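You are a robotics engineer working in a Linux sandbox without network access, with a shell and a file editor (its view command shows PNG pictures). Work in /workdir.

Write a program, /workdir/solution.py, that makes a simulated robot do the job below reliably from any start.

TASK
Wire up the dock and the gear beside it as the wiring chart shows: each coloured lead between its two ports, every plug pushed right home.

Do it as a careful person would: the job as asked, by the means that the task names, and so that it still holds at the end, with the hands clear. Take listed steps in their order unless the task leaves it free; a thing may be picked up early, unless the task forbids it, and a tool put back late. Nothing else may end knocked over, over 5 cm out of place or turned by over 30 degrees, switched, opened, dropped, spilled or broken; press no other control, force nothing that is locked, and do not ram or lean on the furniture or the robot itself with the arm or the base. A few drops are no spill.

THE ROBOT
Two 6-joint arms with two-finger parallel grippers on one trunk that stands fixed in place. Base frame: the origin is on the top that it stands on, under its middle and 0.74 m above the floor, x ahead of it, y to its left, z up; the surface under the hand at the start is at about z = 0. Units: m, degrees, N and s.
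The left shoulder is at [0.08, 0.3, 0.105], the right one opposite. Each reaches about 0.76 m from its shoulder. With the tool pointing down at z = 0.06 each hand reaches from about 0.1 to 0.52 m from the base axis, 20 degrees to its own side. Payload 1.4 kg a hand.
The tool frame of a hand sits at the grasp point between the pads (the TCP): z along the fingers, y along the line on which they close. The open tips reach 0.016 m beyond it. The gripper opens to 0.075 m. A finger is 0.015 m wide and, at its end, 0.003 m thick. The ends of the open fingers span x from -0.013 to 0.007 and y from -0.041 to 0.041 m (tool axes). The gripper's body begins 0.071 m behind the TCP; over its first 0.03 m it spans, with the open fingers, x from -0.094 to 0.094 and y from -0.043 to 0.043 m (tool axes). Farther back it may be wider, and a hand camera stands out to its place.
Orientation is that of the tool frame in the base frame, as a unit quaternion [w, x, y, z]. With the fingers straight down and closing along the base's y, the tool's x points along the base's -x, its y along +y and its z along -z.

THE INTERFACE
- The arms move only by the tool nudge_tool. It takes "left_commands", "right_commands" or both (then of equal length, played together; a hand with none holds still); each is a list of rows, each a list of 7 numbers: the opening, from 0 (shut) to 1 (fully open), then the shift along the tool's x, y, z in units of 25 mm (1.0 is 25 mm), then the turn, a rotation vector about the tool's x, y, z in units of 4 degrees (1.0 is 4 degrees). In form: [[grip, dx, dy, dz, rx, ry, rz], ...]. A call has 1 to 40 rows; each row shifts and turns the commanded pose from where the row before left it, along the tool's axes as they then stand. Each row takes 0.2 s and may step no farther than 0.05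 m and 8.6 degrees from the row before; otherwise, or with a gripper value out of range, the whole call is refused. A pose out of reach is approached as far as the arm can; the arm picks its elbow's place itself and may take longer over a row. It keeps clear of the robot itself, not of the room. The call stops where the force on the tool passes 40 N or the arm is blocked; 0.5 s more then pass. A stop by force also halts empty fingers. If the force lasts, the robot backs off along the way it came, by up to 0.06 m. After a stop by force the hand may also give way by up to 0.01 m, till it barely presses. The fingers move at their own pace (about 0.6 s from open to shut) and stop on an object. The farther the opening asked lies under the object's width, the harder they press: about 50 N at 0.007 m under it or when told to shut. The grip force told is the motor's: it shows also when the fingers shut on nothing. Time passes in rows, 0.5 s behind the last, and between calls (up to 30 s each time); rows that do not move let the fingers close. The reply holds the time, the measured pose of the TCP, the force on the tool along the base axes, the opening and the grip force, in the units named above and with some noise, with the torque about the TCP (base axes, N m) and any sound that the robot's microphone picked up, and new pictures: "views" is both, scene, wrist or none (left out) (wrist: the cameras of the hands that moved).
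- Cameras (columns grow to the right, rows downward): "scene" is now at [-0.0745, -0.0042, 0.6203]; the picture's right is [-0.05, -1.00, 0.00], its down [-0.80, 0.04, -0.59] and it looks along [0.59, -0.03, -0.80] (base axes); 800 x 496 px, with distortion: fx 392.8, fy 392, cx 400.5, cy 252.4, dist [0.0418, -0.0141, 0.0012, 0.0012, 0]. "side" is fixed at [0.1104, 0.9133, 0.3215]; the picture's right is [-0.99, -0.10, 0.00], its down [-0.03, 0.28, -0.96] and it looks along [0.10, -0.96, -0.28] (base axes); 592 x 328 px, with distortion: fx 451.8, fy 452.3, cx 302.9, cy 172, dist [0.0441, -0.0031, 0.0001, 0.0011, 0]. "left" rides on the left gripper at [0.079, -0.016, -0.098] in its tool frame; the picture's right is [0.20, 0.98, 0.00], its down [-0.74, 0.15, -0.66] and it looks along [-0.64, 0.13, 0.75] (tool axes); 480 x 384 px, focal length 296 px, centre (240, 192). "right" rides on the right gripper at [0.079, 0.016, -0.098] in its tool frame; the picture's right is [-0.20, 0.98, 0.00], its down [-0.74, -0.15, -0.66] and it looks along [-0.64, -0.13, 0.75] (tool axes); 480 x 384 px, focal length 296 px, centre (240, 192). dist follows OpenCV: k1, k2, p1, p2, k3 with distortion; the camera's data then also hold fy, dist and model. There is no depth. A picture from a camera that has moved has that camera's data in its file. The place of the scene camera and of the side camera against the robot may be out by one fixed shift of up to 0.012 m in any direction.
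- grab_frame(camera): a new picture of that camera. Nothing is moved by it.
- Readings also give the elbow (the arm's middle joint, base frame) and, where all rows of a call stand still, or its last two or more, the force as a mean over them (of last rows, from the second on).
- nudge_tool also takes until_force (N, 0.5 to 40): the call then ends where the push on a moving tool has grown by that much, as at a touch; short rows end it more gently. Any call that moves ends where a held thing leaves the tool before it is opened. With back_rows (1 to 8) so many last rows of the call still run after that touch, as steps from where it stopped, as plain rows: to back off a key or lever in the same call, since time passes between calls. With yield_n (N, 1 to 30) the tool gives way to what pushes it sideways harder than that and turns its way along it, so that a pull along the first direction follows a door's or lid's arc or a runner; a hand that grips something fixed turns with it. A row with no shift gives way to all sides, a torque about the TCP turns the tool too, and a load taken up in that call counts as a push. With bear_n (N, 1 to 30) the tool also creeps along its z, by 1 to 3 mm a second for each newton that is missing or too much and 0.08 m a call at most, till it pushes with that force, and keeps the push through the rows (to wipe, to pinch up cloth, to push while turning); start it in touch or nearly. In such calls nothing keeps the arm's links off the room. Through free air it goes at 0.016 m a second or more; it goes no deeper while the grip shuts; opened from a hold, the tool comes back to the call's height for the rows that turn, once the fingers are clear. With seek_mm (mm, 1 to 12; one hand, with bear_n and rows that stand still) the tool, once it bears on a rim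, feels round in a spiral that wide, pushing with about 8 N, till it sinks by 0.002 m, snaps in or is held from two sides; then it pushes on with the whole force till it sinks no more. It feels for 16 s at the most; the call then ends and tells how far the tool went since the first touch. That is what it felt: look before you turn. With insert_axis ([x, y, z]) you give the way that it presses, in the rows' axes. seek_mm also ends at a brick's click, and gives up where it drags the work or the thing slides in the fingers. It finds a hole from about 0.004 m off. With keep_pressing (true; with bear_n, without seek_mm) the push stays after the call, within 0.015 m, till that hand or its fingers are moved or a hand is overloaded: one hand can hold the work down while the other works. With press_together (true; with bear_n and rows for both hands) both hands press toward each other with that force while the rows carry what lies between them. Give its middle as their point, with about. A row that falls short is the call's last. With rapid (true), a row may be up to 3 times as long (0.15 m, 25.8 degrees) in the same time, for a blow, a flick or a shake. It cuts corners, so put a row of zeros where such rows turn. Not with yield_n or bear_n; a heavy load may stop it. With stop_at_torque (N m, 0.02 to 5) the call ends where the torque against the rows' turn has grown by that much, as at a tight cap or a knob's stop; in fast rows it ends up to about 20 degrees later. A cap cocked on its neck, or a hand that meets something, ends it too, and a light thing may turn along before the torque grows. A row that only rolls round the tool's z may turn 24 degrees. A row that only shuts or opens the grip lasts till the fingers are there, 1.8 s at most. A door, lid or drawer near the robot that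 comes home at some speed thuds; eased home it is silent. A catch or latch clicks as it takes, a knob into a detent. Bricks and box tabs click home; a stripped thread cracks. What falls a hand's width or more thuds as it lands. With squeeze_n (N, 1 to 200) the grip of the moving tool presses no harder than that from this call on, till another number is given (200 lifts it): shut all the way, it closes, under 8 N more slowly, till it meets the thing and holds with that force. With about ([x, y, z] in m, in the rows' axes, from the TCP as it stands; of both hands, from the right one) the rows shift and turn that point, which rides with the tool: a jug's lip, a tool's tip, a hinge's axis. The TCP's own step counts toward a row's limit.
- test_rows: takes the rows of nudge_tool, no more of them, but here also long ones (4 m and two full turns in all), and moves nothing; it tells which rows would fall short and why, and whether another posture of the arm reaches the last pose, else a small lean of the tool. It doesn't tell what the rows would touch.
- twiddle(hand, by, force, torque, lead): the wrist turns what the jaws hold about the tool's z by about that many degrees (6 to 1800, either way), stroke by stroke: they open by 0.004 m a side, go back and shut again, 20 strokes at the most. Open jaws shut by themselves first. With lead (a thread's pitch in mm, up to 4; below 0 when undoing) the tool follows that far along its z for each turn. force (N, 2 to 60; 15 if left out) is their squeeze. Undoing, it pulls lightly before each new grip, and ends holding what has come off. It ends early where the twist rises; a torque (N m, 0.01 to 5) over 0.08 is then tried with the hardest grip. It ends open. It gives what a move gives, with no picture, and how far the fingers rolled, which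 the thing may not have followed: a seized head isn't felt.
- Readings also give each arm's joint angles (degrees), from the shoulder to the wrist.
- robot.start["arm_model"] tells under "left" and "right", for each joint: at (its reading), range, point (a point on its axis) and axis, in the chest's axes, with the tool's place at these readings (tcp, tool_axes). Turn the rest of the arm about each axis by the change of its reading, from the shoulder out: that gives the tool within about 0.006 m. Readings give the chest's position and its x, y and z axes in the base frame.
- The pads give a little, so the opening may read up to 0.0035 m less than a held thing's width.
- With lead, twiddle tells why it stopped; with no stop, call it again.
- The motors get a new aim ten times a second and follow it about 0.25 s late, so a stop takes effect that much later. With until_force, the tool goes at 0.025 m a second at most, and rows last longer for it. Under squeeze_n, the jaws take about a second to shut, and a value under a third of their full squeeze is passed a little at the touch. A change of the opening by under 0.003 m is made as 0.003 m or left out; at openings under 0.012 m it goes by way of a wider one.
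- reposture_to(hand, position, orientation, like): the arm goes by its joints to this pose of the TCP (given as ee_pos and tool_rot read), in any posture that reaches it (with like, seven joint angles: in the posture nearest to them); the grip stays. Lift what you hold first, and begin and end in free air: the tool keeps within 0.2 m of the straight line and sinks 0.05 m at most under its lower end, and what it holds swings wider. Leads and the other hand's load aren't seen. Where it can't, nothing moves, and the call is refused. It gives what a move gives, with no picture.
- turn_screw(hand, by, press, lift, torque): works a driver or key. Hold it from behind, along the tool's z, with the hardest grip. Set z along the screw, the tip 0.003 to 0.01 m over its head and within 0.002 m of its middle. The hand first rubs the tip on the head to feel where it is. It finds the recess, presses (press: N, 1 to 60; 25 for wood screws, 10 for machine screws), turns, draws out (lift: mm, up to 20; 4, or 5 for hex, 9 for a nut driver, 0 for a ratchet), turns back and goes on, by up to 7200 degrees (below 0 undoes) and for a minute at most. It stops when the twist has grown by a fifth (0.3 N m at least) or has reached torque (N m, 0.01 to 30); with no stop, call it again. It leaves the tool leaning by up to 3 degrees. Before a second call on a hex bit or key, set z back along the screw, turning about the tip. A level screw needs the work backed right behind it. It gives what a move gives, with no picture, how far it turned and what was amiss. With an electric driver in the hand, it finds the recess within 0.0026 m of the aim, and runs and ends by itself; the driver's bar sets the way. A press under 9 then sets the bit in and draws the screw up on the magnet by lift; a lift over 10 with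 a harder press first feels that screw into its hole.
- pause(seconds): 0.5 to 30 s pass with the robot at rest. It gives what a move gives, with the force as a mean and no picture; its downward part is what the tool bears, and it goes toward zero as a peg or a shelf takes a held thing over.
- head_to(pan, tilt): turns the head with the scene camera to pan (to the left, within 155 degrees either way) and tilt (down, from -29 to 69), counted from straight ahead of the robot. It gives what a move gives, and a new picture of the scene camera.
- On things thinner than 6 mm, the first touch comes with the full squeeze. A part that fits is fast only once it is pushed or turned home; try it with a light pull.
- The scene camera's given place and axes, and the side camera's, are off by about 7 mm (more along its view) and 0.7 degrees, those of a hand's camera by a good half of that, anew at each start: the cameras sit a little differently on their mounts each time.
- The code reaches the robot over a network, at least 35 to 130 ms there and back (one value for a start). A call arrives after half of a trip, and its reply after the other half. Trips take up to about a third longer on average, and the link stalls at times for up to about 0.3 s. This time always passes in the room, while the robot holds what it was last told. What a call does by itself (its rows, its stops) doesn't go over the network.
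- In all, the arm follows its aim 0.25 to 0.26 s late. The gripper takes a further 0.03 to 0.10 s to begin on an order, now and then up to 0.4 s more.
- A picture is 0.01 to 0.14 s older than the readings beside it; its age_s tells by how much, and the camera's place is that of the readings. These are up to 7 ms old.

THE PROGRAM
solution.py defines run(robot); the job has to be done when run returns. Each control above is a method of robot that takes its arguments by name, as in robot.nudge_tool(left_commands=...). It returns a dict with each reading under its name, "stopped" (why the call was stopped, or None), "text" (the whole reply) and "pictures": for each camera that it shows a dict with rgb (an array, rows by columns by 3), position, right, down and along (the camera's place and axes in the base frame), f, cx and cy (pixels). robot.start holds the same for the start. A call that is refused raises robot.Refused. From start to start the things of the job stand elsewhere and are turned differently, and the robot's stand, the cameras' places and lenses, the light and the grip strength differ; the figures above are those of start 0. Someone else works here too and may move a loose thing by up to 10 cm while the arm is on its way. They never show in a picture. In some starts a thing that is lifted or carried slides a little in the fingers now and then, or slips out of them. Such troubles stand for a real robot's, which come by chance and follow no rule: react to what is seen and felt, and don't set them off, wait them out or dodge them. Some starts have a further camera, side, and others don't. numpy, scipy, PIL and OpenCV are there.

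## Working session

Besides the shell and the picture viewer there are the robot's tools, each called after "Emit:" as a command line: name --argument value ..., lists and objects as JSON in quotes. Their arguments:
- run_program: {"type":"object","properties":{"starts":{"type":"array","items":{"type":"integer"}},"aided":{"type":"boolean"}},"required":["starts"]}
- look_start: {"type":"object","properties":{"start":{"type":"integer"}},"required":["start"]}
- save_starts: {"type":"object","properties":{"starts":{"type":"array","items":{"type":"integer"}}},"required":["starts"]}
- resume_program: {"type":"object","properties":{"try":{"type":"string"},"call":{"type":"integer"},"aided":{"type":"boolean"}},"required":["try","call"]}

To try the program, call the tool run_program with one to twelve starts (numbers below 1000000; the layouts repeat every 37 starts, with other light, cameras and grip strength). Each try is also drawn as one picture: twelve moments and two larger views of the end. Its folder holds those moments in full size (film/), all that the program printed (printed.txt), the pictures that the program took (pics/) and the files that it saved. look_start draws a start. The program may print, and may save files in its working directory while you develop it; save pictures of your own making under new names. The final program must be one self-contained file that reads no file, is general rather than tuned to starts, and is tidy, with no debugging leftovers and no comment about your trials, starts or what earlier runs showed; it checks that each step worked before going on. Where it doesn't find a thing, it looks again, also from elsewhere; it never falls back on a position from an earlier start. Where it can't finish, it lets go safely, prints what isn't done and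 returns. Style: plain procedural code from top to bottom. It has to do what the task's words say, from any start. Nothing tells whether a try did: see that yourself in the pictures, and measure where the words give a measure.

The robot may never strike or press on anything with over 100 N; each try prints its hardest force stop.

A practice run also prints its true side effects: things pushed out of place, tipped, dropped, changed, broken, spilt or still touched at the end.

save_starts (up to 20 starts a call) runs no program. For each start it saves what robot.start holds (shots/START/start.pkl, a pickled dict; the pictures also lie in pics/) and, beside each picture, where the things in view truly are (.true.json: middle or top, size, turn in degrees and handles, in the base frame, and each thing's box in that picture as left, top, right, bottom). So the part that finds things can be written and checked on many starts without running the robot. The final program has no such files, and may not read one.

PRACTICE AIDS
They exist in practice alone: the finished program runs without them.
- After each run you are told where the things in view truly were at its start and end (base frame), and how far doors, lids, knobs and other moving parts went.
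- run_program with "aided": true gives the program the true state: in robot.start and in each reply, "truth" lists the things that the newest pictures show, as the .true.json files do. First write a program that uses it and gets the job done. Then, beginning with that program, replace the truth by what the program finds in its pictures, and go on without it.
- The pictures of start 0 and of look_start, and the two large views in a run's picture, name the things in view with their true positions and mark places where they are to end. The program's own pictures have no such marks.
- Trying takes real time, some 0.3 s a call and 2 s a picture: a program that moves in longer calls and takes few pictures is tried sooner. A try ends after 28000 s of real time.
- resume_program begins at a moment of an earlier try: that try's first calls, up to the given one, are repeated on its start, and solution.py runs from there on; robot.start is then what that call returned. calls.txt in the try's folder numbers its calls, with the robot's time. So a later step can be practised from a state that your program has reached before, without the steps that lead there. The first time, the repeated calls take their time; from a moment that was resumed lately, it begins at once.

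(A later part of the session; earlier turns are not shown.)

Emit:
run_program --starts '[111,137,119,132,123,118,129,114,145,117,122,126]'

```text
start 111: the program ran to its end; ended at 2737 s after 1665 calls; force stops 0; side effects: none; picture: runs/053_start111/film.png
truly, at the start (base frame, m): green lead middle [0.418, 0.267, 0.003]; green plug middle [0.342, 0.387, 0.006], turned 33.0 degrees; green plug middle [0.39, 0.409, 0.006], turned 33.0 degrees; blue lead middle [0.259, 0.239, 0.003]; blue plug middle [0.212, 0.378, 0.006], turned 9.0 degrees; blue plug middle [0.265, 0.378, 0.006], turned 9.0 degrees; red lead middle [0.388, -0.039, 0.003]; red plug middle [0.404, 0.066, 0.006], turned 24.0 degrees; red plug middle [0.455, 0.08, 0.006], turned 24.0 degrees; yellow lead middle [0.232, -0.033, 0.003]; yellow plug middle [0.203, 0.113, 0.007], turned 1.0 degrees; yellow plug middle [0.255, 0.106, 0.007], turned 1.0 degrees; black lead middle [0.309, -0.342, 0.004]; black plug middle [0.233, -0.213, 0.007], turned 18.0 degrees; black plug middle [0.288, -0.207, 0.007], turned 24.0 degrees; purple lead middle [0.337, -0.264, 0.003]
truly, at the end (base frame, m): green lead middle [0.338, 0.325, 0.014]; green plug middle [0.458, 0.445, 0.03], turned -90.0 degrees; green plug middle [0.458, 0.215, 0.03], turned -90.0 degrees; blue lead middle [0.324, 0.226, 0.011]; blue plug middle [0.455, 0.325, 0.03], turned -90.0 degrees; blue plug middle [0.455, 0.165, 0.029], turned -90.0 degrees; red lead middle [0.324, 0.04, 0.012]; red plug middle [0.455, 0.115, 0.03], turned -89.0 degrees; red plug middle [0.455, -0.067, 0.03], turned -90.0 degrees; yellow lead middle [0.324, -0.016, 0.015]; yellow plug middle [0.457, 0.065, 0.03], turned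 -90.0 degrees; yellow plug middle [0.286, -0.153, 0.011], turned -12.0 degrees; black lead middle [0.339, -0.137, 0.014]; black plug middle [0.455, 0.015, 0.03], turned -89.0 degrees; black plug middle [0.456, -0.296, 0.03], turned -91.0 degrees; purple lead middle [0.319, -0.285, 0.01]
Not done: the yellow lead is not in the LAN port of the router

start 137: the program ran to its end; ended at 1081 s after 817 calls; force stops 0; side effects: none; picture: runs/053_start137/film.png
truly, at the start (base frame, m): green lead middle [0.328, 0.042, 0.005]; green plug middle [0.374, 0.185, 0.006], turned -29.0 degrees; green plug middle [0.418, 0.151, 0.006], turned -25.0 degrees; blue lead middle [0.32, 0.109, 0.003]; blue plug middle [0.272, 0.248, 0.006], turned 6.0 degrees; blue plug middle [0.324, 0.246, 0.006], turned 5.0 degrees; red lead middle [0.434, -0.288, 0.003]; red plug middle [0.38, -0.165, 0.006], turned 31.0 degrees; red plug middle [0.428, -0.144, 0.006], turned 31.0 degrees; yellow lead middle [0.245, -0.32, 0.003]; yellow plug middle [0.242, -0.171, 0.007], turned -9.0 degrees; yellow plug middle [0.292, -0.186, 0.007], turned -9.0 degrees; black lead middle [0.112, -0.468, 0.003]; black plug middle [0.147, -0.325, 0.007], turned -24.0 degrees; black plug middle [0.191, -0.353, 0.007], turned -24.0 degrees; purple lead middle [0.321, -0.589, 0.003]
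truly, at the end (base frame, m): green lead middle [0.415, -0.008, 0.031]; green plug middle [0.458, 0.144, 0.03], turned -87.0 degrees; green plug middle [0.458, -0.084, 0.03], turned -92.0 degrees; blue lead middle [0.414, -0.006, 0.025]; blue plug middle [0.455, 0.024, 0.03], turned -85.0 degrees; blue plug middle [0.455, -0.135, 0.03], turned -91.0 degrees; red lead middle [0.398, -0.311, 0.013]; red plug middle [0.456, -0.185, 0.03], turned -90.0 degrees; red plug middle [0.455, -0.367, 0.03], turned -91.0 degrees; yellow lead middle [0.335, -0.364, 0.012]; yellow plug middle [0.458, -0.235, 0.03], turned -90.0 degrees; yellow plug middle [0.458, -0.452, 0.03], turned -90.0 degrees; black lead middle [0.339, -0.437, 0.015]; black plug middle [0.456, -0.285, 0.03], turned -90.0 degrees; black plug middle [0.456, -0.596, 0.03], turned -90.0 degrees; purple lead middle [0.319, -0.576, 0.011]

start 119: the program ran to its end; ended at 935 s after 875 calls; force stops 1, the hardest at 42 N; side effects: none; picture: runs/053_start119/film.png
truly, at the start (base frame, m): green lead middle [0.354, -0.075, 0.003]; green plug middle [0.343, 0.068, 0.006], turned -6.0 degrees; green plug middle [0.394, 0.055, 0.006], turned -6.0 degrees; blue lead middle [0.134, 0.004, 0.003]; blue plug middle [0.139, 0.15, 0.006], turned -12.0 degrees; blue plug middle [0.189, 0.131, 0.006], turned -12.0 degrees; red lead middle [0.36, -0.324, 0.003]; red plug middle [0.329, -0.184, 0.006], turned 9.0 degrees; red plug middle [0.382, -0.184, 0.006], turned 9.0 degrees; yellow lead middle [0.222, -0.371, 0.003]; yellow plug middle [0.212, -0.219, 0.007], turned -27.0 degrees; yellow plug middle [0.255, -0.249, 0.007], turned -27.0 degrees; black lead middle [0.184, -0.497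, 0.003]; black plug middle [0.174, -0.358, 0.007], turned 15.0 degrees; purple lead middle [0.428, -0.533, 0.003]; purple plug middle [0.412, -0.386, 0.007], turned -4.0 degrees
truly, at the end (base frame, m): green lead middle [0.327, 0.023, 0.012]; green plug middle [0.458, 0.145, 0.03], turned -89.0 degrees; green plug middle [0.458, -0.085, 0.03], turned -90.0 degrees; blue lead middle [0.32, -0.062, 0.013]; blue plug middle [0.455, 0.025, 0.03], turned -90.0 degrees; blue plug middle [0.455, -0.135, 0.03], turned -90.0 degrees; red lead middle [0.322, -0.274, 0.012]; red plug middle [0.455, -0.185, 0.03], turned -90.0 degrees; red plug middle [0.455, -0.367, 0.03], turned -90.0 degrees; yellow lead middle [0.328, -0.365, 0.014]; yellow plug middle [0.457, -0.235, 0.03], turned -90.0 degrees; yellow plug middle [0.457, -0.452, 0.03], turned -90.0 degrees; black lead middle [0.339, -0.444, 0.016]; black plug middle [0.456, -0.285, 0.031], turned -90.0 degrees; black plug middle [0.455, -0.596, 0.03], turned -89.0 degrees; purple lead middle [0.319, -0.574, 0.011]

start 132: the program ran to its end; ended at 1345 s after 1099 calls; force stops 0; side effects: none; picture: runs/053_start132/film.png
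truly, at the start (base frame, m): green lead middle [0.409, 0.238, 0.004]; green plug middle [0.333, 0.309, 0.006], turned 87.0 degrees; green plug middle [0.326, 0.368, 0.006], turned 49.0 degrees; blue lead middle [0.26, -0.062, 0.003]; blue plug middle [0.195, 0.073, 0.006], turned 8.0 degrees; blue plug middle [0.247, 0.072, 0.006], turned 8.0 degrees; red lead middle [0.367, -0.407, 0.003]; red plug middle [0.35, -0.282, 0.006], turned 25.0 degrees; red plug middle [0.401, -0.267, 0.006], turned 25.0 degrees; yellow lead middle [0.257, -0.311, 0.003]; yellow plug middle [0.203, -0.173, 0.007], turned 11.0 degrees; yellow plug middle [0.255, -0.17, 0.007], turned 11.0 degrees; black lead middle [0.124, -0.526, 0.003]; black plug middle [0.151, -0.381, 0.007], turned -20.0 degrees; black plug middle [0.197, -0.407, 0.007], turned -20.0 degrees; purple lead middle [0.432, -0.58, 0.003]
truly, at the end (base frame, m): green lead middle [0.367, 0.028, 0.022]; green plug middle [0.458, 0.145, 0.03], turned -89.0 degrees; green plug middle [0.458, -0.085, 0.03], turned -90.0 degrees; blue lead middle [0.322, -0.072, 0.012]; blue plug middle [0.455, 0.025, 0.03], turned -90.0 degrees; blue plug middle [0.455, -0.135, 0.03], turned -90.0 degrees; red lead middle [0.355, -0.319, 0.02]; red plug middle [0.455, -0.185, 0.03], turned -89.0 degrees; red plug middle [0.455, -0.367, 0.03], turned -90.0 degrees; yellow lead middle [0.345, -0.332, 0.019]; yellow plug middle [0.458, -0.235, 0.03], turned -90.0 degrees; yellow plug middle [0.457, -0.452, 0.03], turned -90.0 degrees; black lead middle [0.339, -0.442, 0.022]; black plug middle [0.456, -0.285, 0.03], turned -90.0 degrees; black plug middle [0.456, -0.596, 0.03], turned -91.0 degrees; purple lead middle [0.33, -0.579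, 0.012]

start 123: the program ran to its end; ended at 979 s after 753 calls; force stops 10, the hardest at 51 N; side effects: none; picture: runs/053_start123/film.png
truly, at the start (base frame, m): green lead middle [0.41, 0.149, 0.005]; green plug middle [0.461, 0.238, 0.006], turned 0.0 degrees; green plug middle [0.513, 0.23, 0.006], turned 0.0 degrees; blue lead middle [0.349, 0.009, 0.003]; blue plug middle [0.242, 0.11, 0.006], turned 37.0 degrees; blue plug middle [0.289, 0.135, 0.006], turned 37.0 degrees; red lead middle [0.311, -0.276, 0.003]; red plug middle [0.357, -0.137, 0.006], turned -30.0 degrees; red plug middle [0.399, -0.17, 0.006], turned -27.0 degrees; yellow lead middle [0.281, -0.32, 0.004]; yellow plug middle [0.227, -0.182, 0.007], turned 12.0 degrees; yellow plug middle [0.28, -0.178, 0.007], turned 14.0 degrees; black lead middle [0.101, -0.488, 0.003]; black plug middle [0.156, -0.352, 0.007], turned -32.0 degrees; black plug middle [0.196, -0.386, 0.007], turned -32.0 degrees; purple lead middle [0.321, -0.629, 0.003]
truly, at the end (base frame, m): green lead middle [0.369, 0.043, 0.016]; green plug middle [0.458, 0.145, 0.03], turned -90.0 degrees; green plug middle [0.458, -0.085, 0.03], turned -90.0 degrees; blue lead middle [0.32, -0.062, 0.012]; blue plug middle [0.455, 0.025, 0.03], turned -90.0 degrees; blue plug middle [0.455, -0.135, 0.03], turned -90.0 degrees; red lead middle [0.335, -0.316, 0.012]; red plug middle [0.455, -0.185, 0.03], turned -90.0 degrees; red plug middle [0.455, -0.367, 0.03], turned -90.0 degrees; yellow lead middle [0.329, -0.341, 0.01]; yellow plug middle [0.457, -0.235, 0.03], turned -90.0 degrees; yellow plug middle [0.457, -0.452, 0.03], turned -90.0 degrees; black lead middle [0.339, -0.443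, 0.015]; black plug middle [0.456, -0.285, 0.03], turned -90.0 degrees; black plug middle [0.456, -0.596, 0.03], turned -90.0 degrees; purple lead middle [0.319, -0.581, 0.012]

start 118: the program ran to its end; ended at 4321 s after 4021 calls; force stops 5, the hardest at 56 N; side effects: none; picture: runs/053_start118/film.png
truly, at the start (base frame, m): green lead middle [0.418, 0.015, 0.003]; green plug middle [0.381, 0.16, 0.006], turned 4.0 degrees; green plug middle [0.434, 0.156, 0.006], turned 4.0 degrees; blue lead middle [0.137, 0.02, 0.003]; blue plug middle [0.102, 0.163, 0.006], turned 4.0 degrees; blue plug middle [0.154, 0.158, 0.006], turned 4.0 degrees; red lead middle [0.279, -0.169, 0.003]; red plug middle [0.329, -0.031, 0.006], turned -30.0 degrees; red plug middle [0.37, -0.064, 0.006], turned -30.0 degrees; yellow lead middle [0.277, -0.283, 0.005]; yellow plug middle [0.237, -0.141, 0.007], turned 5.0 degrees; yellow plug middle [0.29, -0.142, 0.007], turned 6.0 degrees; black lead middle [0.234, -0.369, 0.003]; black plug middle [0.136, -0.258, 0.007], turned 33.0 degrees; black plug middle [0.185, -0.241, 0.007], turned 29.0 degrees; purple lead middle [0.425, -0.46, 0.003]
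truly, at the end (base frame, m): green lead middle [0.327, 0.127, 0.013]; green plug middle [0.458, 0.245, 0.03], turned -90.0 degrees; green plug middle [0.458, 0.015, 0.03], turned -90.0 degrees; blue lead middle [0.32, 0.038, 0.013]; blue plug middle [0.455, 0.125, 0.03], turned -90.0 degrees; blue plug middle [0.455, -0.035, 0.03], turned -90.0 degrees; red lead middle [0.339, -0.192, 0.017]; red plug middle [0.455, -0.084, 0.029], turned 86.0 degrees; red plug middle [0.455, -0.267, 0.029], turned -91.0 degrees; yellow lead middle [0.343, -0.294, 0.011]; yellow plug middle [0.457, -0.352, 0.03], turned -90.0 degrees; yellow plug middle [0.358, -0.111, 0.01], turned -50.0 degrees; black lead middle [0.289, -0.393, 0.011]; black plug middle [0.124, -0.247, 0.007], turned 46.0 degrees; black plug middle [0.456, -0.496, 0.03], turned -91.0 degrees; purple lead middle [0.332, -0.484, 0.012]
Not done: the yellow lead is not in the LAN port of the dock
Not done: the black lead is not in the DC port of the dock

start 129: the program ran to its end; ended at 970 s after 846 calls; force stops 1, the hardest at 40 N; side effects: none; picture: runs/053_start129/film.png
truly, at the start (base frame, m): green lead middle [0.329, 0.164, 0.003]; green plug middle [0.4, 0.296, 0.006], turned -38.0 degrees; green plug middle [0.436, 0.257, 0.006], turned -38.0 degrees; blue lead middle [0.165, 0.102, 0.003]; blue plug middle [0.154, 0.248, 0.006], turned -6.0 degrees; blue plug middle [0.205, 0.235, 0.006], turned -6.0 degrees; red lead middle [0.441, -0.154, 0.003]; red plug middle [0.404, -0.027, 0.006], turned 27.0 degrees; red plug middle [0.454, -0.011, 0.006], turned 26.0 degrees; yellow lead middle [0.22, -0.19, 0.003]; yellow plug middle [0.203, -0.038, 0.007], turned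 -16.0 degrees; yellow plug middle [0.251, -0.06, 0.007], turned -16.0 degrees; black lead middle [0.138, -0.416, 0.003]; black plug middle [0.137, -0.269, 0.007], turned -10.0 degrees; black plug middle [0.187, -0.286, 0.007], turned -10.0 degrees; purple lead middle [0.32, -0.52, 0.003]
truly, at the end (base frame, m): green lead middle [0.326, 0.126, 0.013]; green plug middle [0.458, 0.245, 0.03], turned -90.0 degrees; green plug middle [0.458, 0.015, 0.03], turned -90.0 degrees; blue lead middle [0.321, 0.038, 0.011]; blue plug middle [0.455, 0.125, 0.03], turned -90.0 degrees; blue plug middle [0.455, -0.035, 0.031], turned -90.0 degrees; red lead middle [0.328, -0.165, 0.012]; red plug middle [0.455, -0.085, 0.03], turned -90.0 degrees; red plug middle [0.455, -0.267, 0.03], turned -90.0 degrees; yellow lead middle [0.327, -0.259, 0.013]; yellow plug middle [0.458, -0.135, 0.03], turned -90.0 degrees; yellow plug middle [0.457, -0.352, 0.03], turned -90.0 degrees; black lead middle [0.339, -0.342, 0.014]; black plug middle [0.456, -0.185, 0.03], turned -90.0 degrees; black plug middle [0.456, -0.496, 0.03], turned -91.0 degrees; purple lead middle [0.319, -0.476, 0.011]

start 114: the program ran to its end; ended at 985 s after 830 calls; force stops 1, the hardest at 43 N; side effects: none; picture: runs/053_start114/film.png
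truly, at the start (base frame, m): green lead middle [0.385, 0.005, 0.003]; green plug middle [0.369, 0.124, 0.006], turned 30.0 degrees; green plug middle [0.418, 0.144, 0.006], turned 30.0 degrees; blue lead middle [0.289, 0.261, 0.003]; blue plug middle [0.353, 0.394, 0.006], turned -35.0 degrees; blue plug middle [0.39, 0.357, 0.006], turned -35.0 degrees; red lead middle [0.391, -0.224, 0.003]; red plug middle [0.393, -0.098, 0.006], turned 15.0 degrees; red plug middle [0.445, -0.092, 0.006], turned 15.0 degrees; yellow lead middle [0.176, -0.288, 0.003]; yellow plug middle [0.196, -0.141, 0.007], turned -18.0 degrees; yellow plug middle [0.243, -0.164, 0.007], turned -18.0 degrees; black lead middle [0.185, -0.455, 0.003]; black plug middle [0.221, -0.312, 0.007], turned -24.0 degrees; black plug middle [0.266, -0.341, 0.007], turned -24.0 degrees; purple lead middle [0.389, -0.458, 0.003]
truly, at the end (base frame, m): green lead middle [0.331, 0.151, 0.012]; green plug middle [0.458, 0.245, 0.03], turned -90.0 degrees; green plug middle [0.458, 0.015, 0.03], turned -90.0 degrees; blue lead middle [0.32, 0.04, 0.012]; blue plug middle [0.455, 0.125, 0.03], turned -90.0 degrees; blue plug middle [0.455, -0.035, 0.03], turned -90.0 degrees; red lead middle [0.331, -0.206, 0.011]; red plug middle [0.455, -0.085, 0.03], turned -90.0 degrees; red plug middle [0.455, -0.267, 0.03], turned -90.0 degrees; yellow lead middle [0.331, -0.249, 0.013]; yellow plug middle [0.458, -0.135, 0.03], turned -90.0 degrees; yellow plug middle [0.457, -0.352, 0.03], turned -90.0 degrees; black lead middle [0.348, -0.353, 0.013]; black plug middle [0.456, -0.185, 0.03], turned -89.0 degrees; black plug middle [0.456, -0.496, 0.03], turned -90.0 degrees; purple lead middle [0.318,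 -0.478, 0.012]

start 145: the program ran to its end; ended at 2474 s after 1677 calls; force stops 0; side effects: none; picture: runs/053_start145/film.png
truly, at the start (base frame, m): green lead middle [0.376, 0.283, 0.003]; green plug middle [0.401, 0.43, 0.006], turned -21.0 degrees; green plug middle [0.449, 0.406, 0.006], turned -18.0 degrees; blue lead middle [0.373, 0.324, 0.005]; blue plug middle [0.289, 0.444, 0.006], turned 21.0 degrees; blue plug middle [0.34, 0.459, 0.006], turned 25.0 degrees; red lead middle [0.437, -0.065, 0.003]; red plug middle [0.385, 0.051, 0.006], turned 39.0 degrees; red plug middle [0.431, 0.078, 0.006], turned 39.0 degrees; yellow lead middle [0.309, -0.175, 0.003]; yellow plug middle [0.3, -0.027, 0.007], turned -6.0 degrees; yellow plug middle [0.35, -0.04, 0.007], turned -6.0 degrees; black lead middle [0.421, -0.5, 0.003]; black plug middle [0.365, -0.364, 0.007], turned 12.0 degrees; black plug middle [0.418, -0.361, 0.007], turned 12.0 degrees; purple lead middle [0.437, -0.349, 0.029]
truly, at the end (base frame, m): green lead middle [0.33, 0.21, 0.015]; green plug middle [0.458, 0.115, 0.03], turned 90.0 degrees; green plug middle [0.458, 0.345, 0.03], turned 90.0 degrees; blue lead middle [0.323, 0.165, 0.011]; blue plug middle [0.455, 0.225, 0.03], turned -90.0 degrees; blue plug middle [0.455, 0.065, 0.03], turned -90.0 degrees; red lead middle [0.367, -0.073, 0.035]; red plug middle [0.455, -0.167, 0.03], turned -90.0 degrees; red plug middle [0.455, 0.015, 0.029], turned 90.0 degrees; yellow lead middle [0.345, -0.097, 0.024]; yellow plug middle [0.457, -0.035, 0.03], turned -90.0 degrees; yellow plug middle [0.457, -0.252, 0.03], turned -90.0 degrees; black lead middle [0.341, -0.247, 0.01]; black plug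 middle [0.456, -0.085, 0.03], turned -89.0 degrees; black plug middle [0.456, -0.396, 0.03], turned -90.0 degrees; purple lead middle [0.402, -0.401, 0.014]

start 117: the program ran to its end; ended at 749 s after 532 calls; force stops 1, the hardest at 40 N; side effects: none; picture: runs/053_start117/film.png
truly, at the start (base frame, m): green lead middle [0.424, 0.275, 0.003]; green plug middle [0.361, 0.404, 0.006], turned 26.0 degrees; green plug middle [0.412, 0.419, 0.006], turned 26.0 degrees; blue lead middle [0.31, 0.387, 0.003]; blue plug middle [0.299, 0.533, 0.006], turned -5.0 degrees; blue plug middle [0.35, 0.52, 0.006], turned -5.0 degrees; red lead middle [0.294, -0.002, 0.004]; red plug middle [0.361, 0.131, 0.006], turned -33.0 degrees; red plug middle [0.393, 0.089, 0.006], turned -35.0 degrees; yellow lead middle [0.231, 0.015, 0.004]; yellow plug middle [0.184, 0.156, 0.007], turned 9.0 degrees; yellow plug middle [0.237, 0.155, 0.007], turned 8.0 degrees; black lead middle [0.286, -0.266, 0.004]; black plug middle [0.209, -0.139, 0.007], turned 18.0 degrees; black plug middle [0.262, -0.13, 0.007], turned 20.0 degrees; purple lead middle [0.249, -0.238, 0.004]
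truly, at the end (base frame, m): green lead middle [0.353, 0.303, 0.012]; green plug middle [0.458, 0.445, 0.03], turned -90.0 degrees; green plug middle [0.458, 0.215, 0.03], turned -91.0 degrees; blue lead middle [0.331, 0.222, 0.013]; blue plug middle [0.455, 0.325, 0.03], turned -89.0 degrees; blue plug middle [0.455, 0.165, 0.03], turned -90.0 degrees; red lead middle [0.386, -0.042, 0.024]; red plug middle [0.455, 0.115, 0.03], turned -89.0 degrees; red plug middle [0.455, -0.067, 0.03], turned -90.0 degrees; yellow lead middle [0.325, -0.046, 0.012]; yellow plug middle [0.458, 0.065, 0.03], turned -90.0 degrees; yellow plug middle [0.457, -0.152, 0.03], turned -90.0 degrees; black lead middle [0.345, -0.162, 0.011]; black plug middle [0.456, 0.015, 0.029], turned -89.0 degrees; black plug middle [0.456, -0.296, 0.03], turned -90.0 degrees; purple lead middle [0.327, -0.245, 0.013]

start 122: the program ran to its end; ended at 765 s after 809 calls; force stops 1, the hardest at 40 N; side effects: none; picture: runs/053_start122/film.png
truly, at the start (base frame, m): green lead middle [0.247, 0.149, 0.003]; green plug middle [0.147, 0.252, 0.006], turned -4.0 degrees; green plug middle [0.199, 0.241, 0.006], turned -4.0 degrees; blue lead middle [0.265, 0.283, 0.003]; blue plug middle [0.289, 0.428, 0.006], turned -23.0 degrees; blue plug middle [0.333, 0.4, 0.006], turned -23.0 degrees; red lead middle [0.294, -0.071, 0.003]; red plug middle [0.285, 0.075, 0.006], turned -6.0 degrees; red plug middle [0.335, 0.061, 0.006], turned -6.0 degrees; yellow lead middle [0.15, -0.156, 0.003]; yellow plug middle [0.145, -0.007, 0.007], turned -8.0 degrees; yellow plug middle [0.195, -0.022, 0.007], turned -8.0 degrees; black lead middle [0.267, -0.362, 0.004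]; black plug middle [0.185, -0.237, 0.007], turned 23.0 degrees; black plug middle [0.237, -0.228, 0.007], turned 22.0 degrees; purple lead middle [0.352, -0.448, 0.004]
truly, at the end (base frame, m): green lead middle [0.283, 0.207, 0.014]; green plug middle [0.408, 0.345, 0.03], turned -90.0 degrees; green plug middle [0.408, 0.115, 0.03], turned -90.0 degrees; blue lead middle [0.274, 0.119, 0.012]; blue plug middle [0.405, 0.225, 0.03], turned -90.0 degrees; blue plug middle [0.405, 0.065, 0.03], turned -90.0 degrees; red lead middle [0.288, -0.09, 0.013]; red plug middle [0.405, 0.015, 0.03], turned -90.0 degrees; red plug middle [0.406, -0.167, 0.03], turned -90.0 degrees; yellow lead middle [0.281, -0.159, 0.014]; yellow plug middle [0.408, -0.035, 0.03], turned -90.0 degrees; yellow plug middle [0.408, -0.252, 0.03], turned -90.0 degrees; black lead middle [0.292, -0.253, 0.012]; black plug middle [0.406, -0.085, 0.03], turned -90.0 degrees; black plug middle [0.406, -0.396, 0.03], turned -90.0 degrees; purple lead middle [0.282, -0.363, 0.012]

start 126: the program ran to its end; ended at 3972 s after 2569 calls; force stops 1, the hardest at 52 N; side effects: none; picture: runs/053_start126/film.png
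truly, at the start (base frame, m): green lead middle [0.439, 0.176, 0.024]; green plug middle [0.376, 0.295, 0.006], turned 32.0 degrees; green plug middle [0.425, 0.316, 0.006], turned 32.0 degrees; blue lead middle [0.372, 0.245, 0.003]; blue plug middle [0.341, 0.389, 0.006], turned 2.0 degrees; blue plug middle [0.393, 0.383, 0.006], turned 2.0 degrees; red lead middle [0.316, -0.158, 0.003]; red plug middle [0.366, -0.021, 0.006], turned -30.0 degrees; red plug middle [0.407, -0.054, 0.006], turned -30.0 degrees; yellow lead middle [0.194, -0.185, 0.004]; yellow plug middle [0.208, -0.039, 0.007], turned -15.0 degrees; yellow plug middle [0.256, -0.06, 0.007], turned -15.0 degrees; black lead middle [0.173, -0.333, 0.003]; black plug middle [0.163, -0.187, 0.007], turned -6.0 degrees; black plug middle [0.213, -0.2, 0.007], turned -6.0 degrees; purple lead middle [0.357, -0.377, 0.003]
truly, at the end (base frame, m): green lead middle [0.329, 0.208, 0.013]; green plug middle [0.458, 0.345, 0.03], turned -90.0 degrees; green plug middle [0.457, 0.115, 0.03], turned -33.0 degrees; blue lead middle [0.321, 0.158, 0.014]; blue plug middle [0.455, 0.225, 0.03], turned -90.0 degrees; blue plug middle [0.455, 0.065, 0.03], turned -91.0 degrees; red lead middle [0.342, -0.116, 0.012]; red plug middle [0.455, 0.014, 0.03], turned -88.0 degrees; red plug middle [0.455, -0.167, 0.03], turned -90.0 degrees; yellow lead middle [0.313, -0.187, 0.012]; yellow plug middle [0.243, -0.051, 0.008], turned -54.0 degrees; yellow plug middle [0.457, -0.252, 0.03], turned -90.0 degrees; black lead middle [0.364, -0.246, 0.022]; black plug middle [0.455, -0.085, 0.03], turned -90.0 degrees; black plug middle [0.456, -0.396, 0.03], turned -91.0 degrees; purple lead middle [0.32, -0.391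, 0.011]
Not done: the yellow lead is not in the LAN port of the dock
```

```bash
cd /workdir; ./an 53_111 | cut -c1-200 | head -24; echo; ./an 53_126 | cut -c1-260 | head -22
```

```text
== 053_start111 plain 8
65 red(-28,-26,116) Lr66 PASS- t014 DRAG(-70,-82,42) Lr75(-93,-77,103)c19 t168 inr7T@100p1
304 yellow(-222,0,120) Lr305c0x3 t019 DRAG(-182,-46,125) Lr314(-185,-42,133)c0x78x82 t151 inr8F@321p0 Lr333(-142,-256,6)c2 t132 Lr340(-142,-244,-4)c6 ROLL30.0 t127 Lr348(-140,-236,-9)c20 ROLL90.0 t132
409 yellow(-91,-268,-2) Lr414-
417 yellow(14,-53,2) Ll421-
426 yellow(15,-52,1) Ll431-
434 blue(-216,271,99) Ll435 t170 NOSNAP469[4,0,-1] anewT inl3T@483p2 ?3=1.2 ?3=1.1 NOSNAP505[10,2,-0] anewF PRESS3
585 green(-140,277,119) Ll586 t110 R110 NOFEEL607 inl0F@608p0 Ll620(-132,392,54)c5 t108 NOSNAP670[8,-1,4] anewT inl0T@683p5
689 yellow(-92,-272,-9) Ll691-
696 yellow(11,-55,2) Ll700-
705 None t000 t000 DRAG(-147,-51,100)
725 FOLLOW yellow(-147,-51,100) Lr727-
730 None
783 SEARCH None ?8=inf
804 None t000 t000 DRAG(-154,-52,95)
824 FOLLOW yellow(-154,-52,95) Lr827(-121,-250,-15) t132 Lr834(-123,-250,-27) ROLL0.0 DRAG- t132 Lr841(-124,-247,-27) ROLL60.0 t132 PASS(-160,-196,0) Lr852-
857 yellow(-180,-229,-45) Ll859-
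864 yellow(-177,-227,-44) Lr866-
871 None t034 DRAG(-159,-172,-94)
883 FOLLOW yellow(-159,-172,-94) Ll887-
892 yellow(-145,-136,-61) Lr897-
900 yellow(-144,-175,-34) Ll902-
907 yellow(-140,-173,-34) Lr910 t132 Lr917 ROLL90.0 t132 PASS(-112,-218,0) Lr929(-115,-222,-11) t132 Lr937(-118,-219,-14) ROLL0.0 DRAG- t132 Lr945(-118,-219,-15) ROLL90.0 t132 PASS(-113,-212,24) Lr955
973 yellow(-139,-225,-18) Ll977-

== 053_start126 plain 12
267 black(-124,-211,-4) Lr268c1x55 t023 DRAG(-244,-188,-10) Lr278(-204,-217,-53)c103x-9x45 t023 DRAG(-272,-98,-61) Lr288(-275,-137,-92) t120 PASS(-170,-426,-90) Lr298(-173,-427,-88) t117 inr10T@323p1
329 yellow(-220,-39,120) Lr330c0x13 t023 DRAG(-165,-83,141) Lr339(-154,-62,133)c0x77 t150 inr8F@346p0 Lr359-
436 green(-56,291,90) Ll437c0x65 t016 DRAG(-104,162,64) Ll446(-72,158,46)c1 t108 inl2T@473p1 ?2=1.0
526 None
531 None t016 POP543 DRAG(-174,-144,-64)
545 FOLLOW yellow(-174,-144,-64) Lr547(-249,-87,125)c8x62x66 DRAG- t152 R152 inr8T@584p1 ?6=inf ?6=inf NOSNAP624[9,1,-0] anewF PRESS10 ?6=inf NOSNAP659[10,-2,0] anewF PRESS7 ?6=inf
685 black(-172,-59,76) Lr686c57x85 t120 R000 Lr701c105x57 t023 POP707 DRAG(-208,-181,61) Lr711- ?4=1.1 ?4=1.0 NOSNAP742[11,3,-3] anewF PRESS4 ?4=4.9 ?4=4.1 POP764 NOSNAP764[-1,4,-10] anewF PRESS4 ?4=inf ?4=inf ?5=inf ?5=inf ?4=inf ?5=inf
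830 yellow(-37,-102,32) Lr831 t131 Lr838 ROLL90.0 t131 PASS(-156,-50,0) Lr848(-168,-16,53) t131 Lr855(-169,-16,53) ROLL90.0 t131 PASS(-159,-42,34) Lr865(-149,-16,42) t131 Lr872(-149,-16,44) ROLL90.0 t131 PASS(-126,-48,0) Lr882(-131,-18,42) t131
893 yellow(-133,-22,45) Ll896 t131 Ll903 ROLL90.0 t131 PASS(-166,-53,3) Ll913(-153,-26,23) t131 Ll920(-152,-25,26) ROLL90.0 t131 PASS(-167,-96,-60) Ll930(-161,-58,-7) t131 Ll937(-159,-57,-1) ROLL90.0 t131 PASS(-169,-15,36) Ll947(-158,-36,6) t131
958 yellow(-158,-40,11) Lr961 t131 Lr968 ROLL90.0 t131 PASS(-138,-7,30) Lr978(-140,-6,32) t131 Lr985(-141,-7,31) ROLL90.0 t131 PASS(-139,-6,33) Lr995(-134,-17,8) t131 Lr1002(-134,-18,7) ROLL90.0 t131 PASS(-203,-9,60) Lr1012(-206,-8,56) t131
1021 black(-125,-177,-9) Lr1022c82x28x32x36x40x85 t025 DRAG(-186,-240,52) Lr1031(-155,-249,4)c0x67x71 DRAG- t122 R122 NOSNAP1109[1,2,5] inr6F@1131p13
1178 yellow(-163,-62,15) t023 DRAG(-152,-247,-166)
1188 FOLLOW yellow(-152,-247,-166) Lr1190-
1195 None t018 DRAG(-195,-107,129)
1209 FOLLOW yellow(-195,-107,129) Lr1211(-147,-63,19) t131 Lr1218(-145,-61,20) ROLL90.0 t131 PASS(-196,-39,30) Lr1228(-205,-30,57) t131 Lr1235(-205,-31,52) ROLL90.0 t131 PASS(-197,-38,34) Lr1245(-189,-42,29) t131 Lr1252(-187,-45,24) ROLL90.0 t131 PASS(-150,-1,
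1273 yellow(-156,-11,41) t016 DRAG(-210,-106,81)
1287 FOLLOW yellow(-210,-106,81) Ll1291-
1296 None
1343 SEARCH None ?5=inf
1365 None t126 DRAG(-234,-108,90)
1379 FOLLOW yellow(-234,-108,90) Ll1383(-279,-162,111) t131 PASS(-156,-73,30) Ll1393(-154,-73,23) t131 Ll1400(-154,-74,23) ROLL90.0 t131 PASS(-155,-84,-18) Ll1410(-147,-82,-10)c32 t131 R131 Ll1424(-156,-75,-4) ROLL90.0 t131 PASS(-198,-104,-90) Ll1435-
```

```bash
cd /workdir && ./an 53_118 | cut -c1-230 | head -30
```

```text
== 053_start118 plain 7
64 purple(-37,-221,102) Lr65 t120 R120 inr11F@79p0 Lr91(-109,-384,70) t120 R116 inr11T@123p1
129 purple(-139,-347,90) Lr130 t120 R120 BLOCK159 inr9T@161p1
209 black(-351,-154,122) Lr210 PASS- reach t- DRAG(-344,-160,124) Lr214(-345,-160,125) PASS- reach t- DRAG(-345,-160,125) Lr218(-345,-160,125) PASS- reach t- DRAG(-345,-160,125) Lr222(-345,-160,126) PASS- reach t- DRAG(-345,-160,1
235 black(-350,-152,122) t024 DRAG(-105,-304,-131)
249 FOLLOW black(-105,-304,-131) Lr251-
256 black(-360,-161,156) Ll259 PASS- DRAG-
264 yellow(-179,-51,130) Lr265c4 t130 Lr272c5 ROLL90.0 t130 PASS(-158,-273,-30) Lr283(-152,-226,1) t130 R132 Lr297(-155,-226,-16) ROLL90.0 t132 PASS(-157,-260,25) Lr308(-193,-234,58) t132 Lr315(-194,-235,58)c0x75x79x83 ROLL90.0 t1
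381 yellow(-233,-355,31) Lr382 t152 inr5F@389p0 Lr401(-157,-77,21)c5x86x90x94x98 t132 Lr409(-156,-78,20)c6x90x94x98 ROLL-60.0 t132 PASS(-112,-69,2) Lr419(-110,-88,-4) t132 Lr426(-110,-87,-3) ROLL90.0 t130 PASS(-207,-11,60) Lr437(-
479 yellow(-258,-83,55) Lr482 t132 R132 Lr496c89 ROLL90.0 t130 PASS(-150,-17,30) Lr506(-152,-38,33) t130 Lr513(-152,-38,31) ROLL90.0 t130 PASS(-149,-20,13) Lr523(-146,-45,30)c8 t128 Lr531(-144,-45,28)c6 ROLL90.0 t128 PASS(-116,-72
557 black(-376,-133,138) Ll561-
566 yellow(-119,-66,3) Ll569c3 t132 Ll576 ROLL90.0 t132 PASS(-137,-108,-36) Ll586(-131,-104,0)c37 t132 R132 Ll600(-126,-107,7)c26 ROLL90.0 t132 PASS(-141,-112,-60) Ll610(-145,-94,0)c31x93x97 t132 R132 Ll624(-129,-101,14)c37 ROLL90
650 yellow(-146,-98,0) Ll651c76x93x97 t132 R132 Ll665 ROLL90.0 t130 PASS(-121,-84,-60) Ll675(-119,-73,0)c43x86 t130 R132 Ll689(-110,-77,0)c67 ROLL-60.0 t132 PASS(-117,-63,39) Ll699(-103,-96,0)c11 t132 Ll706(-96,-101,2) ROLL90.0 t1
727 yellow(-122,-57,-12) t022 DRAG(-143,-121,117)
739 FOLLOW yellow(-143,-121,117) Lr741(-59,-153,-9) t132 Lr748(-58,-154,-12) ROLL90.0 t132 PASS(-88,-27,29) Lr759(-73,-79,-26) t130 Lr766(-74,-80,-25) ROLL90.0 t132 PASS(-209,10,60) Lr777(-198,-45,38)c56 t128 R130 Lr790(-170,-57,2
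817 yellow(-206,-117,2) Ll818 t132 R130 Ll832 ROLL90.0 t132 PASS(-111,-82,-60) Ll842(-103,-71,5)c42 t132 R132 Ll856(-105,-76,10)c43 ROLL90.0 t132 PASS(-106,-76,-29) Ll866(-106,-72,-9)c51 t128 R132 Ll880(-107,-69,1)c49 ROLL-60.0 t1
908 red(-98,11,60) Lr911c0x-8 t016 DRAG(-98,-46,88) Lr920(-63,-51,44)c0x94x98 t166 inr7T@945p1
983 yellow(-179,-111,18) Ll984c0x68 DRAG- t130 R132 Ll998(-85,-110,-1) ROLL-60.0 t132 PASS(-197,-29,37) Ll1009(-183,-85,15)c0x61 DRAG- t132 R132 Ll1023(-106,-71,-1) ROLL90.0 t132 PASS(-131,-104,-60) Ll1033(-124,-92,-17) t130 Ll104
1070 green(-38,254,92) Ll1073 t108 R110 inl2F@1087p0 Lr1100(-164,240,79) t108 inr2T@1124p1
1238 yellow(-137,-18,20) Lr1239c69x54 t020 DRAG(-144,-70,88) Lr1248(-130,-52,57)c101 t130 R130 Lr1262(-131,-59,47) ROLL90.0 t130 PASS(-212,-60,90) Lr1272(-218,-61,85)c14x74x78x82x86 t130 Lr1279(-213,-61,79)c2x74x78x82 ROLL90.0 t12
1316 yellow(-187,-74,27) t016 DRAG(-147,-223,130)
1330 FOLLOW yellow(-147,-223,130) Lr1332(-144,-132,43)c52x34 t018 DRAG(-203,-203,51) Lr1342(-198,-139,72)c44x9 t020 DRAG(-210,-212,82) Lr1352(-241,-189,106) t130 R130 Lr1366(-243,-176,95) ROLL90.0 t130 PASS(-153,-80,57) Lr1376(-15
1412 black(-377,-134,138) reach Lr1416(-368,-135,138) PASS- t000 t000 DRAG(-368,-135,138) Lr1431(-347,-169,-53)c1 PASS- DRAG-
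1434 yellow(-136,-47,35) Ll1437c83 t130 R132 Ll1451 ROLL90.0 t132 PASS(-115,-94,-60) Ll1461(-104,-81,-7) t132 Ll1468(-104,-85,-8) ROLL90.0 t132 PASS(-110,-74,32) Ll1478(-101,-94,13) t132 R132 Ll1492(-98,-102,-1) ROLL90.0 t132 PASS
1520 black(-159,-306,52) Lr1525-
1530 yellow(-102,-46,2) Ll1531c5 t132 Ll1538 ROLL90.0 t132 PASS(-167,-120,-37) Ll1548(-163,-117,-10) t132 Ll1555(-166,-118,-8) ROLL90.0 t130 PASS(-171,-124,-60) Ll1565(-169,-113,-9)c0x96 t132 Ll1572(-167,-116,-11) ROLL90.0 t132 PA
1600 yellow(-179,-121,-10) Lr1601 t132 Lr1609 ROLL90.0 t130 PASS(-171,16,60) Lr1620(-159,-39,27)c51 t130 F401629 R132 Lr1633(-173,-33,35)c70 ROLL90.0 t130 PASS(-167,12,35) Lr1644(-147,-33,15)c104 t132 F401653 R132 Lr1658(-168,-23,
1680 yellow(-199,-16,41) Ll1681 t132 R132 Ll1695 ROLL90.0 t132 PASS(-129,4,18) Ll1705(-126,-17,19)c70 t136 R132 Ll1719(-109,-48,17)c56 ROLL-60.0 t128 PASS(-95,-62,-60) Ll1729(-89,-51,-4)c127 t128 R130 Ll1743(-91,-50,0) ROLL90.0 t1
1764 black(-376,-139,138) Ll1768-
1771 yellow(-96,-62,-13) Lr1772 t132 Lr1779 ROLL90.0 t132 PASS(-236,-22,90) Lr1789(-224,-48,59)c79 t130 R130 Lr1803(-197,-66,57) ROLL90.0 t130 PASS(-228,-24,56) Lr1813(-221,-34,48)c4 t130 R132 Lr1828(-233,-54,50)c71 ROLL90.0 t132 
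```

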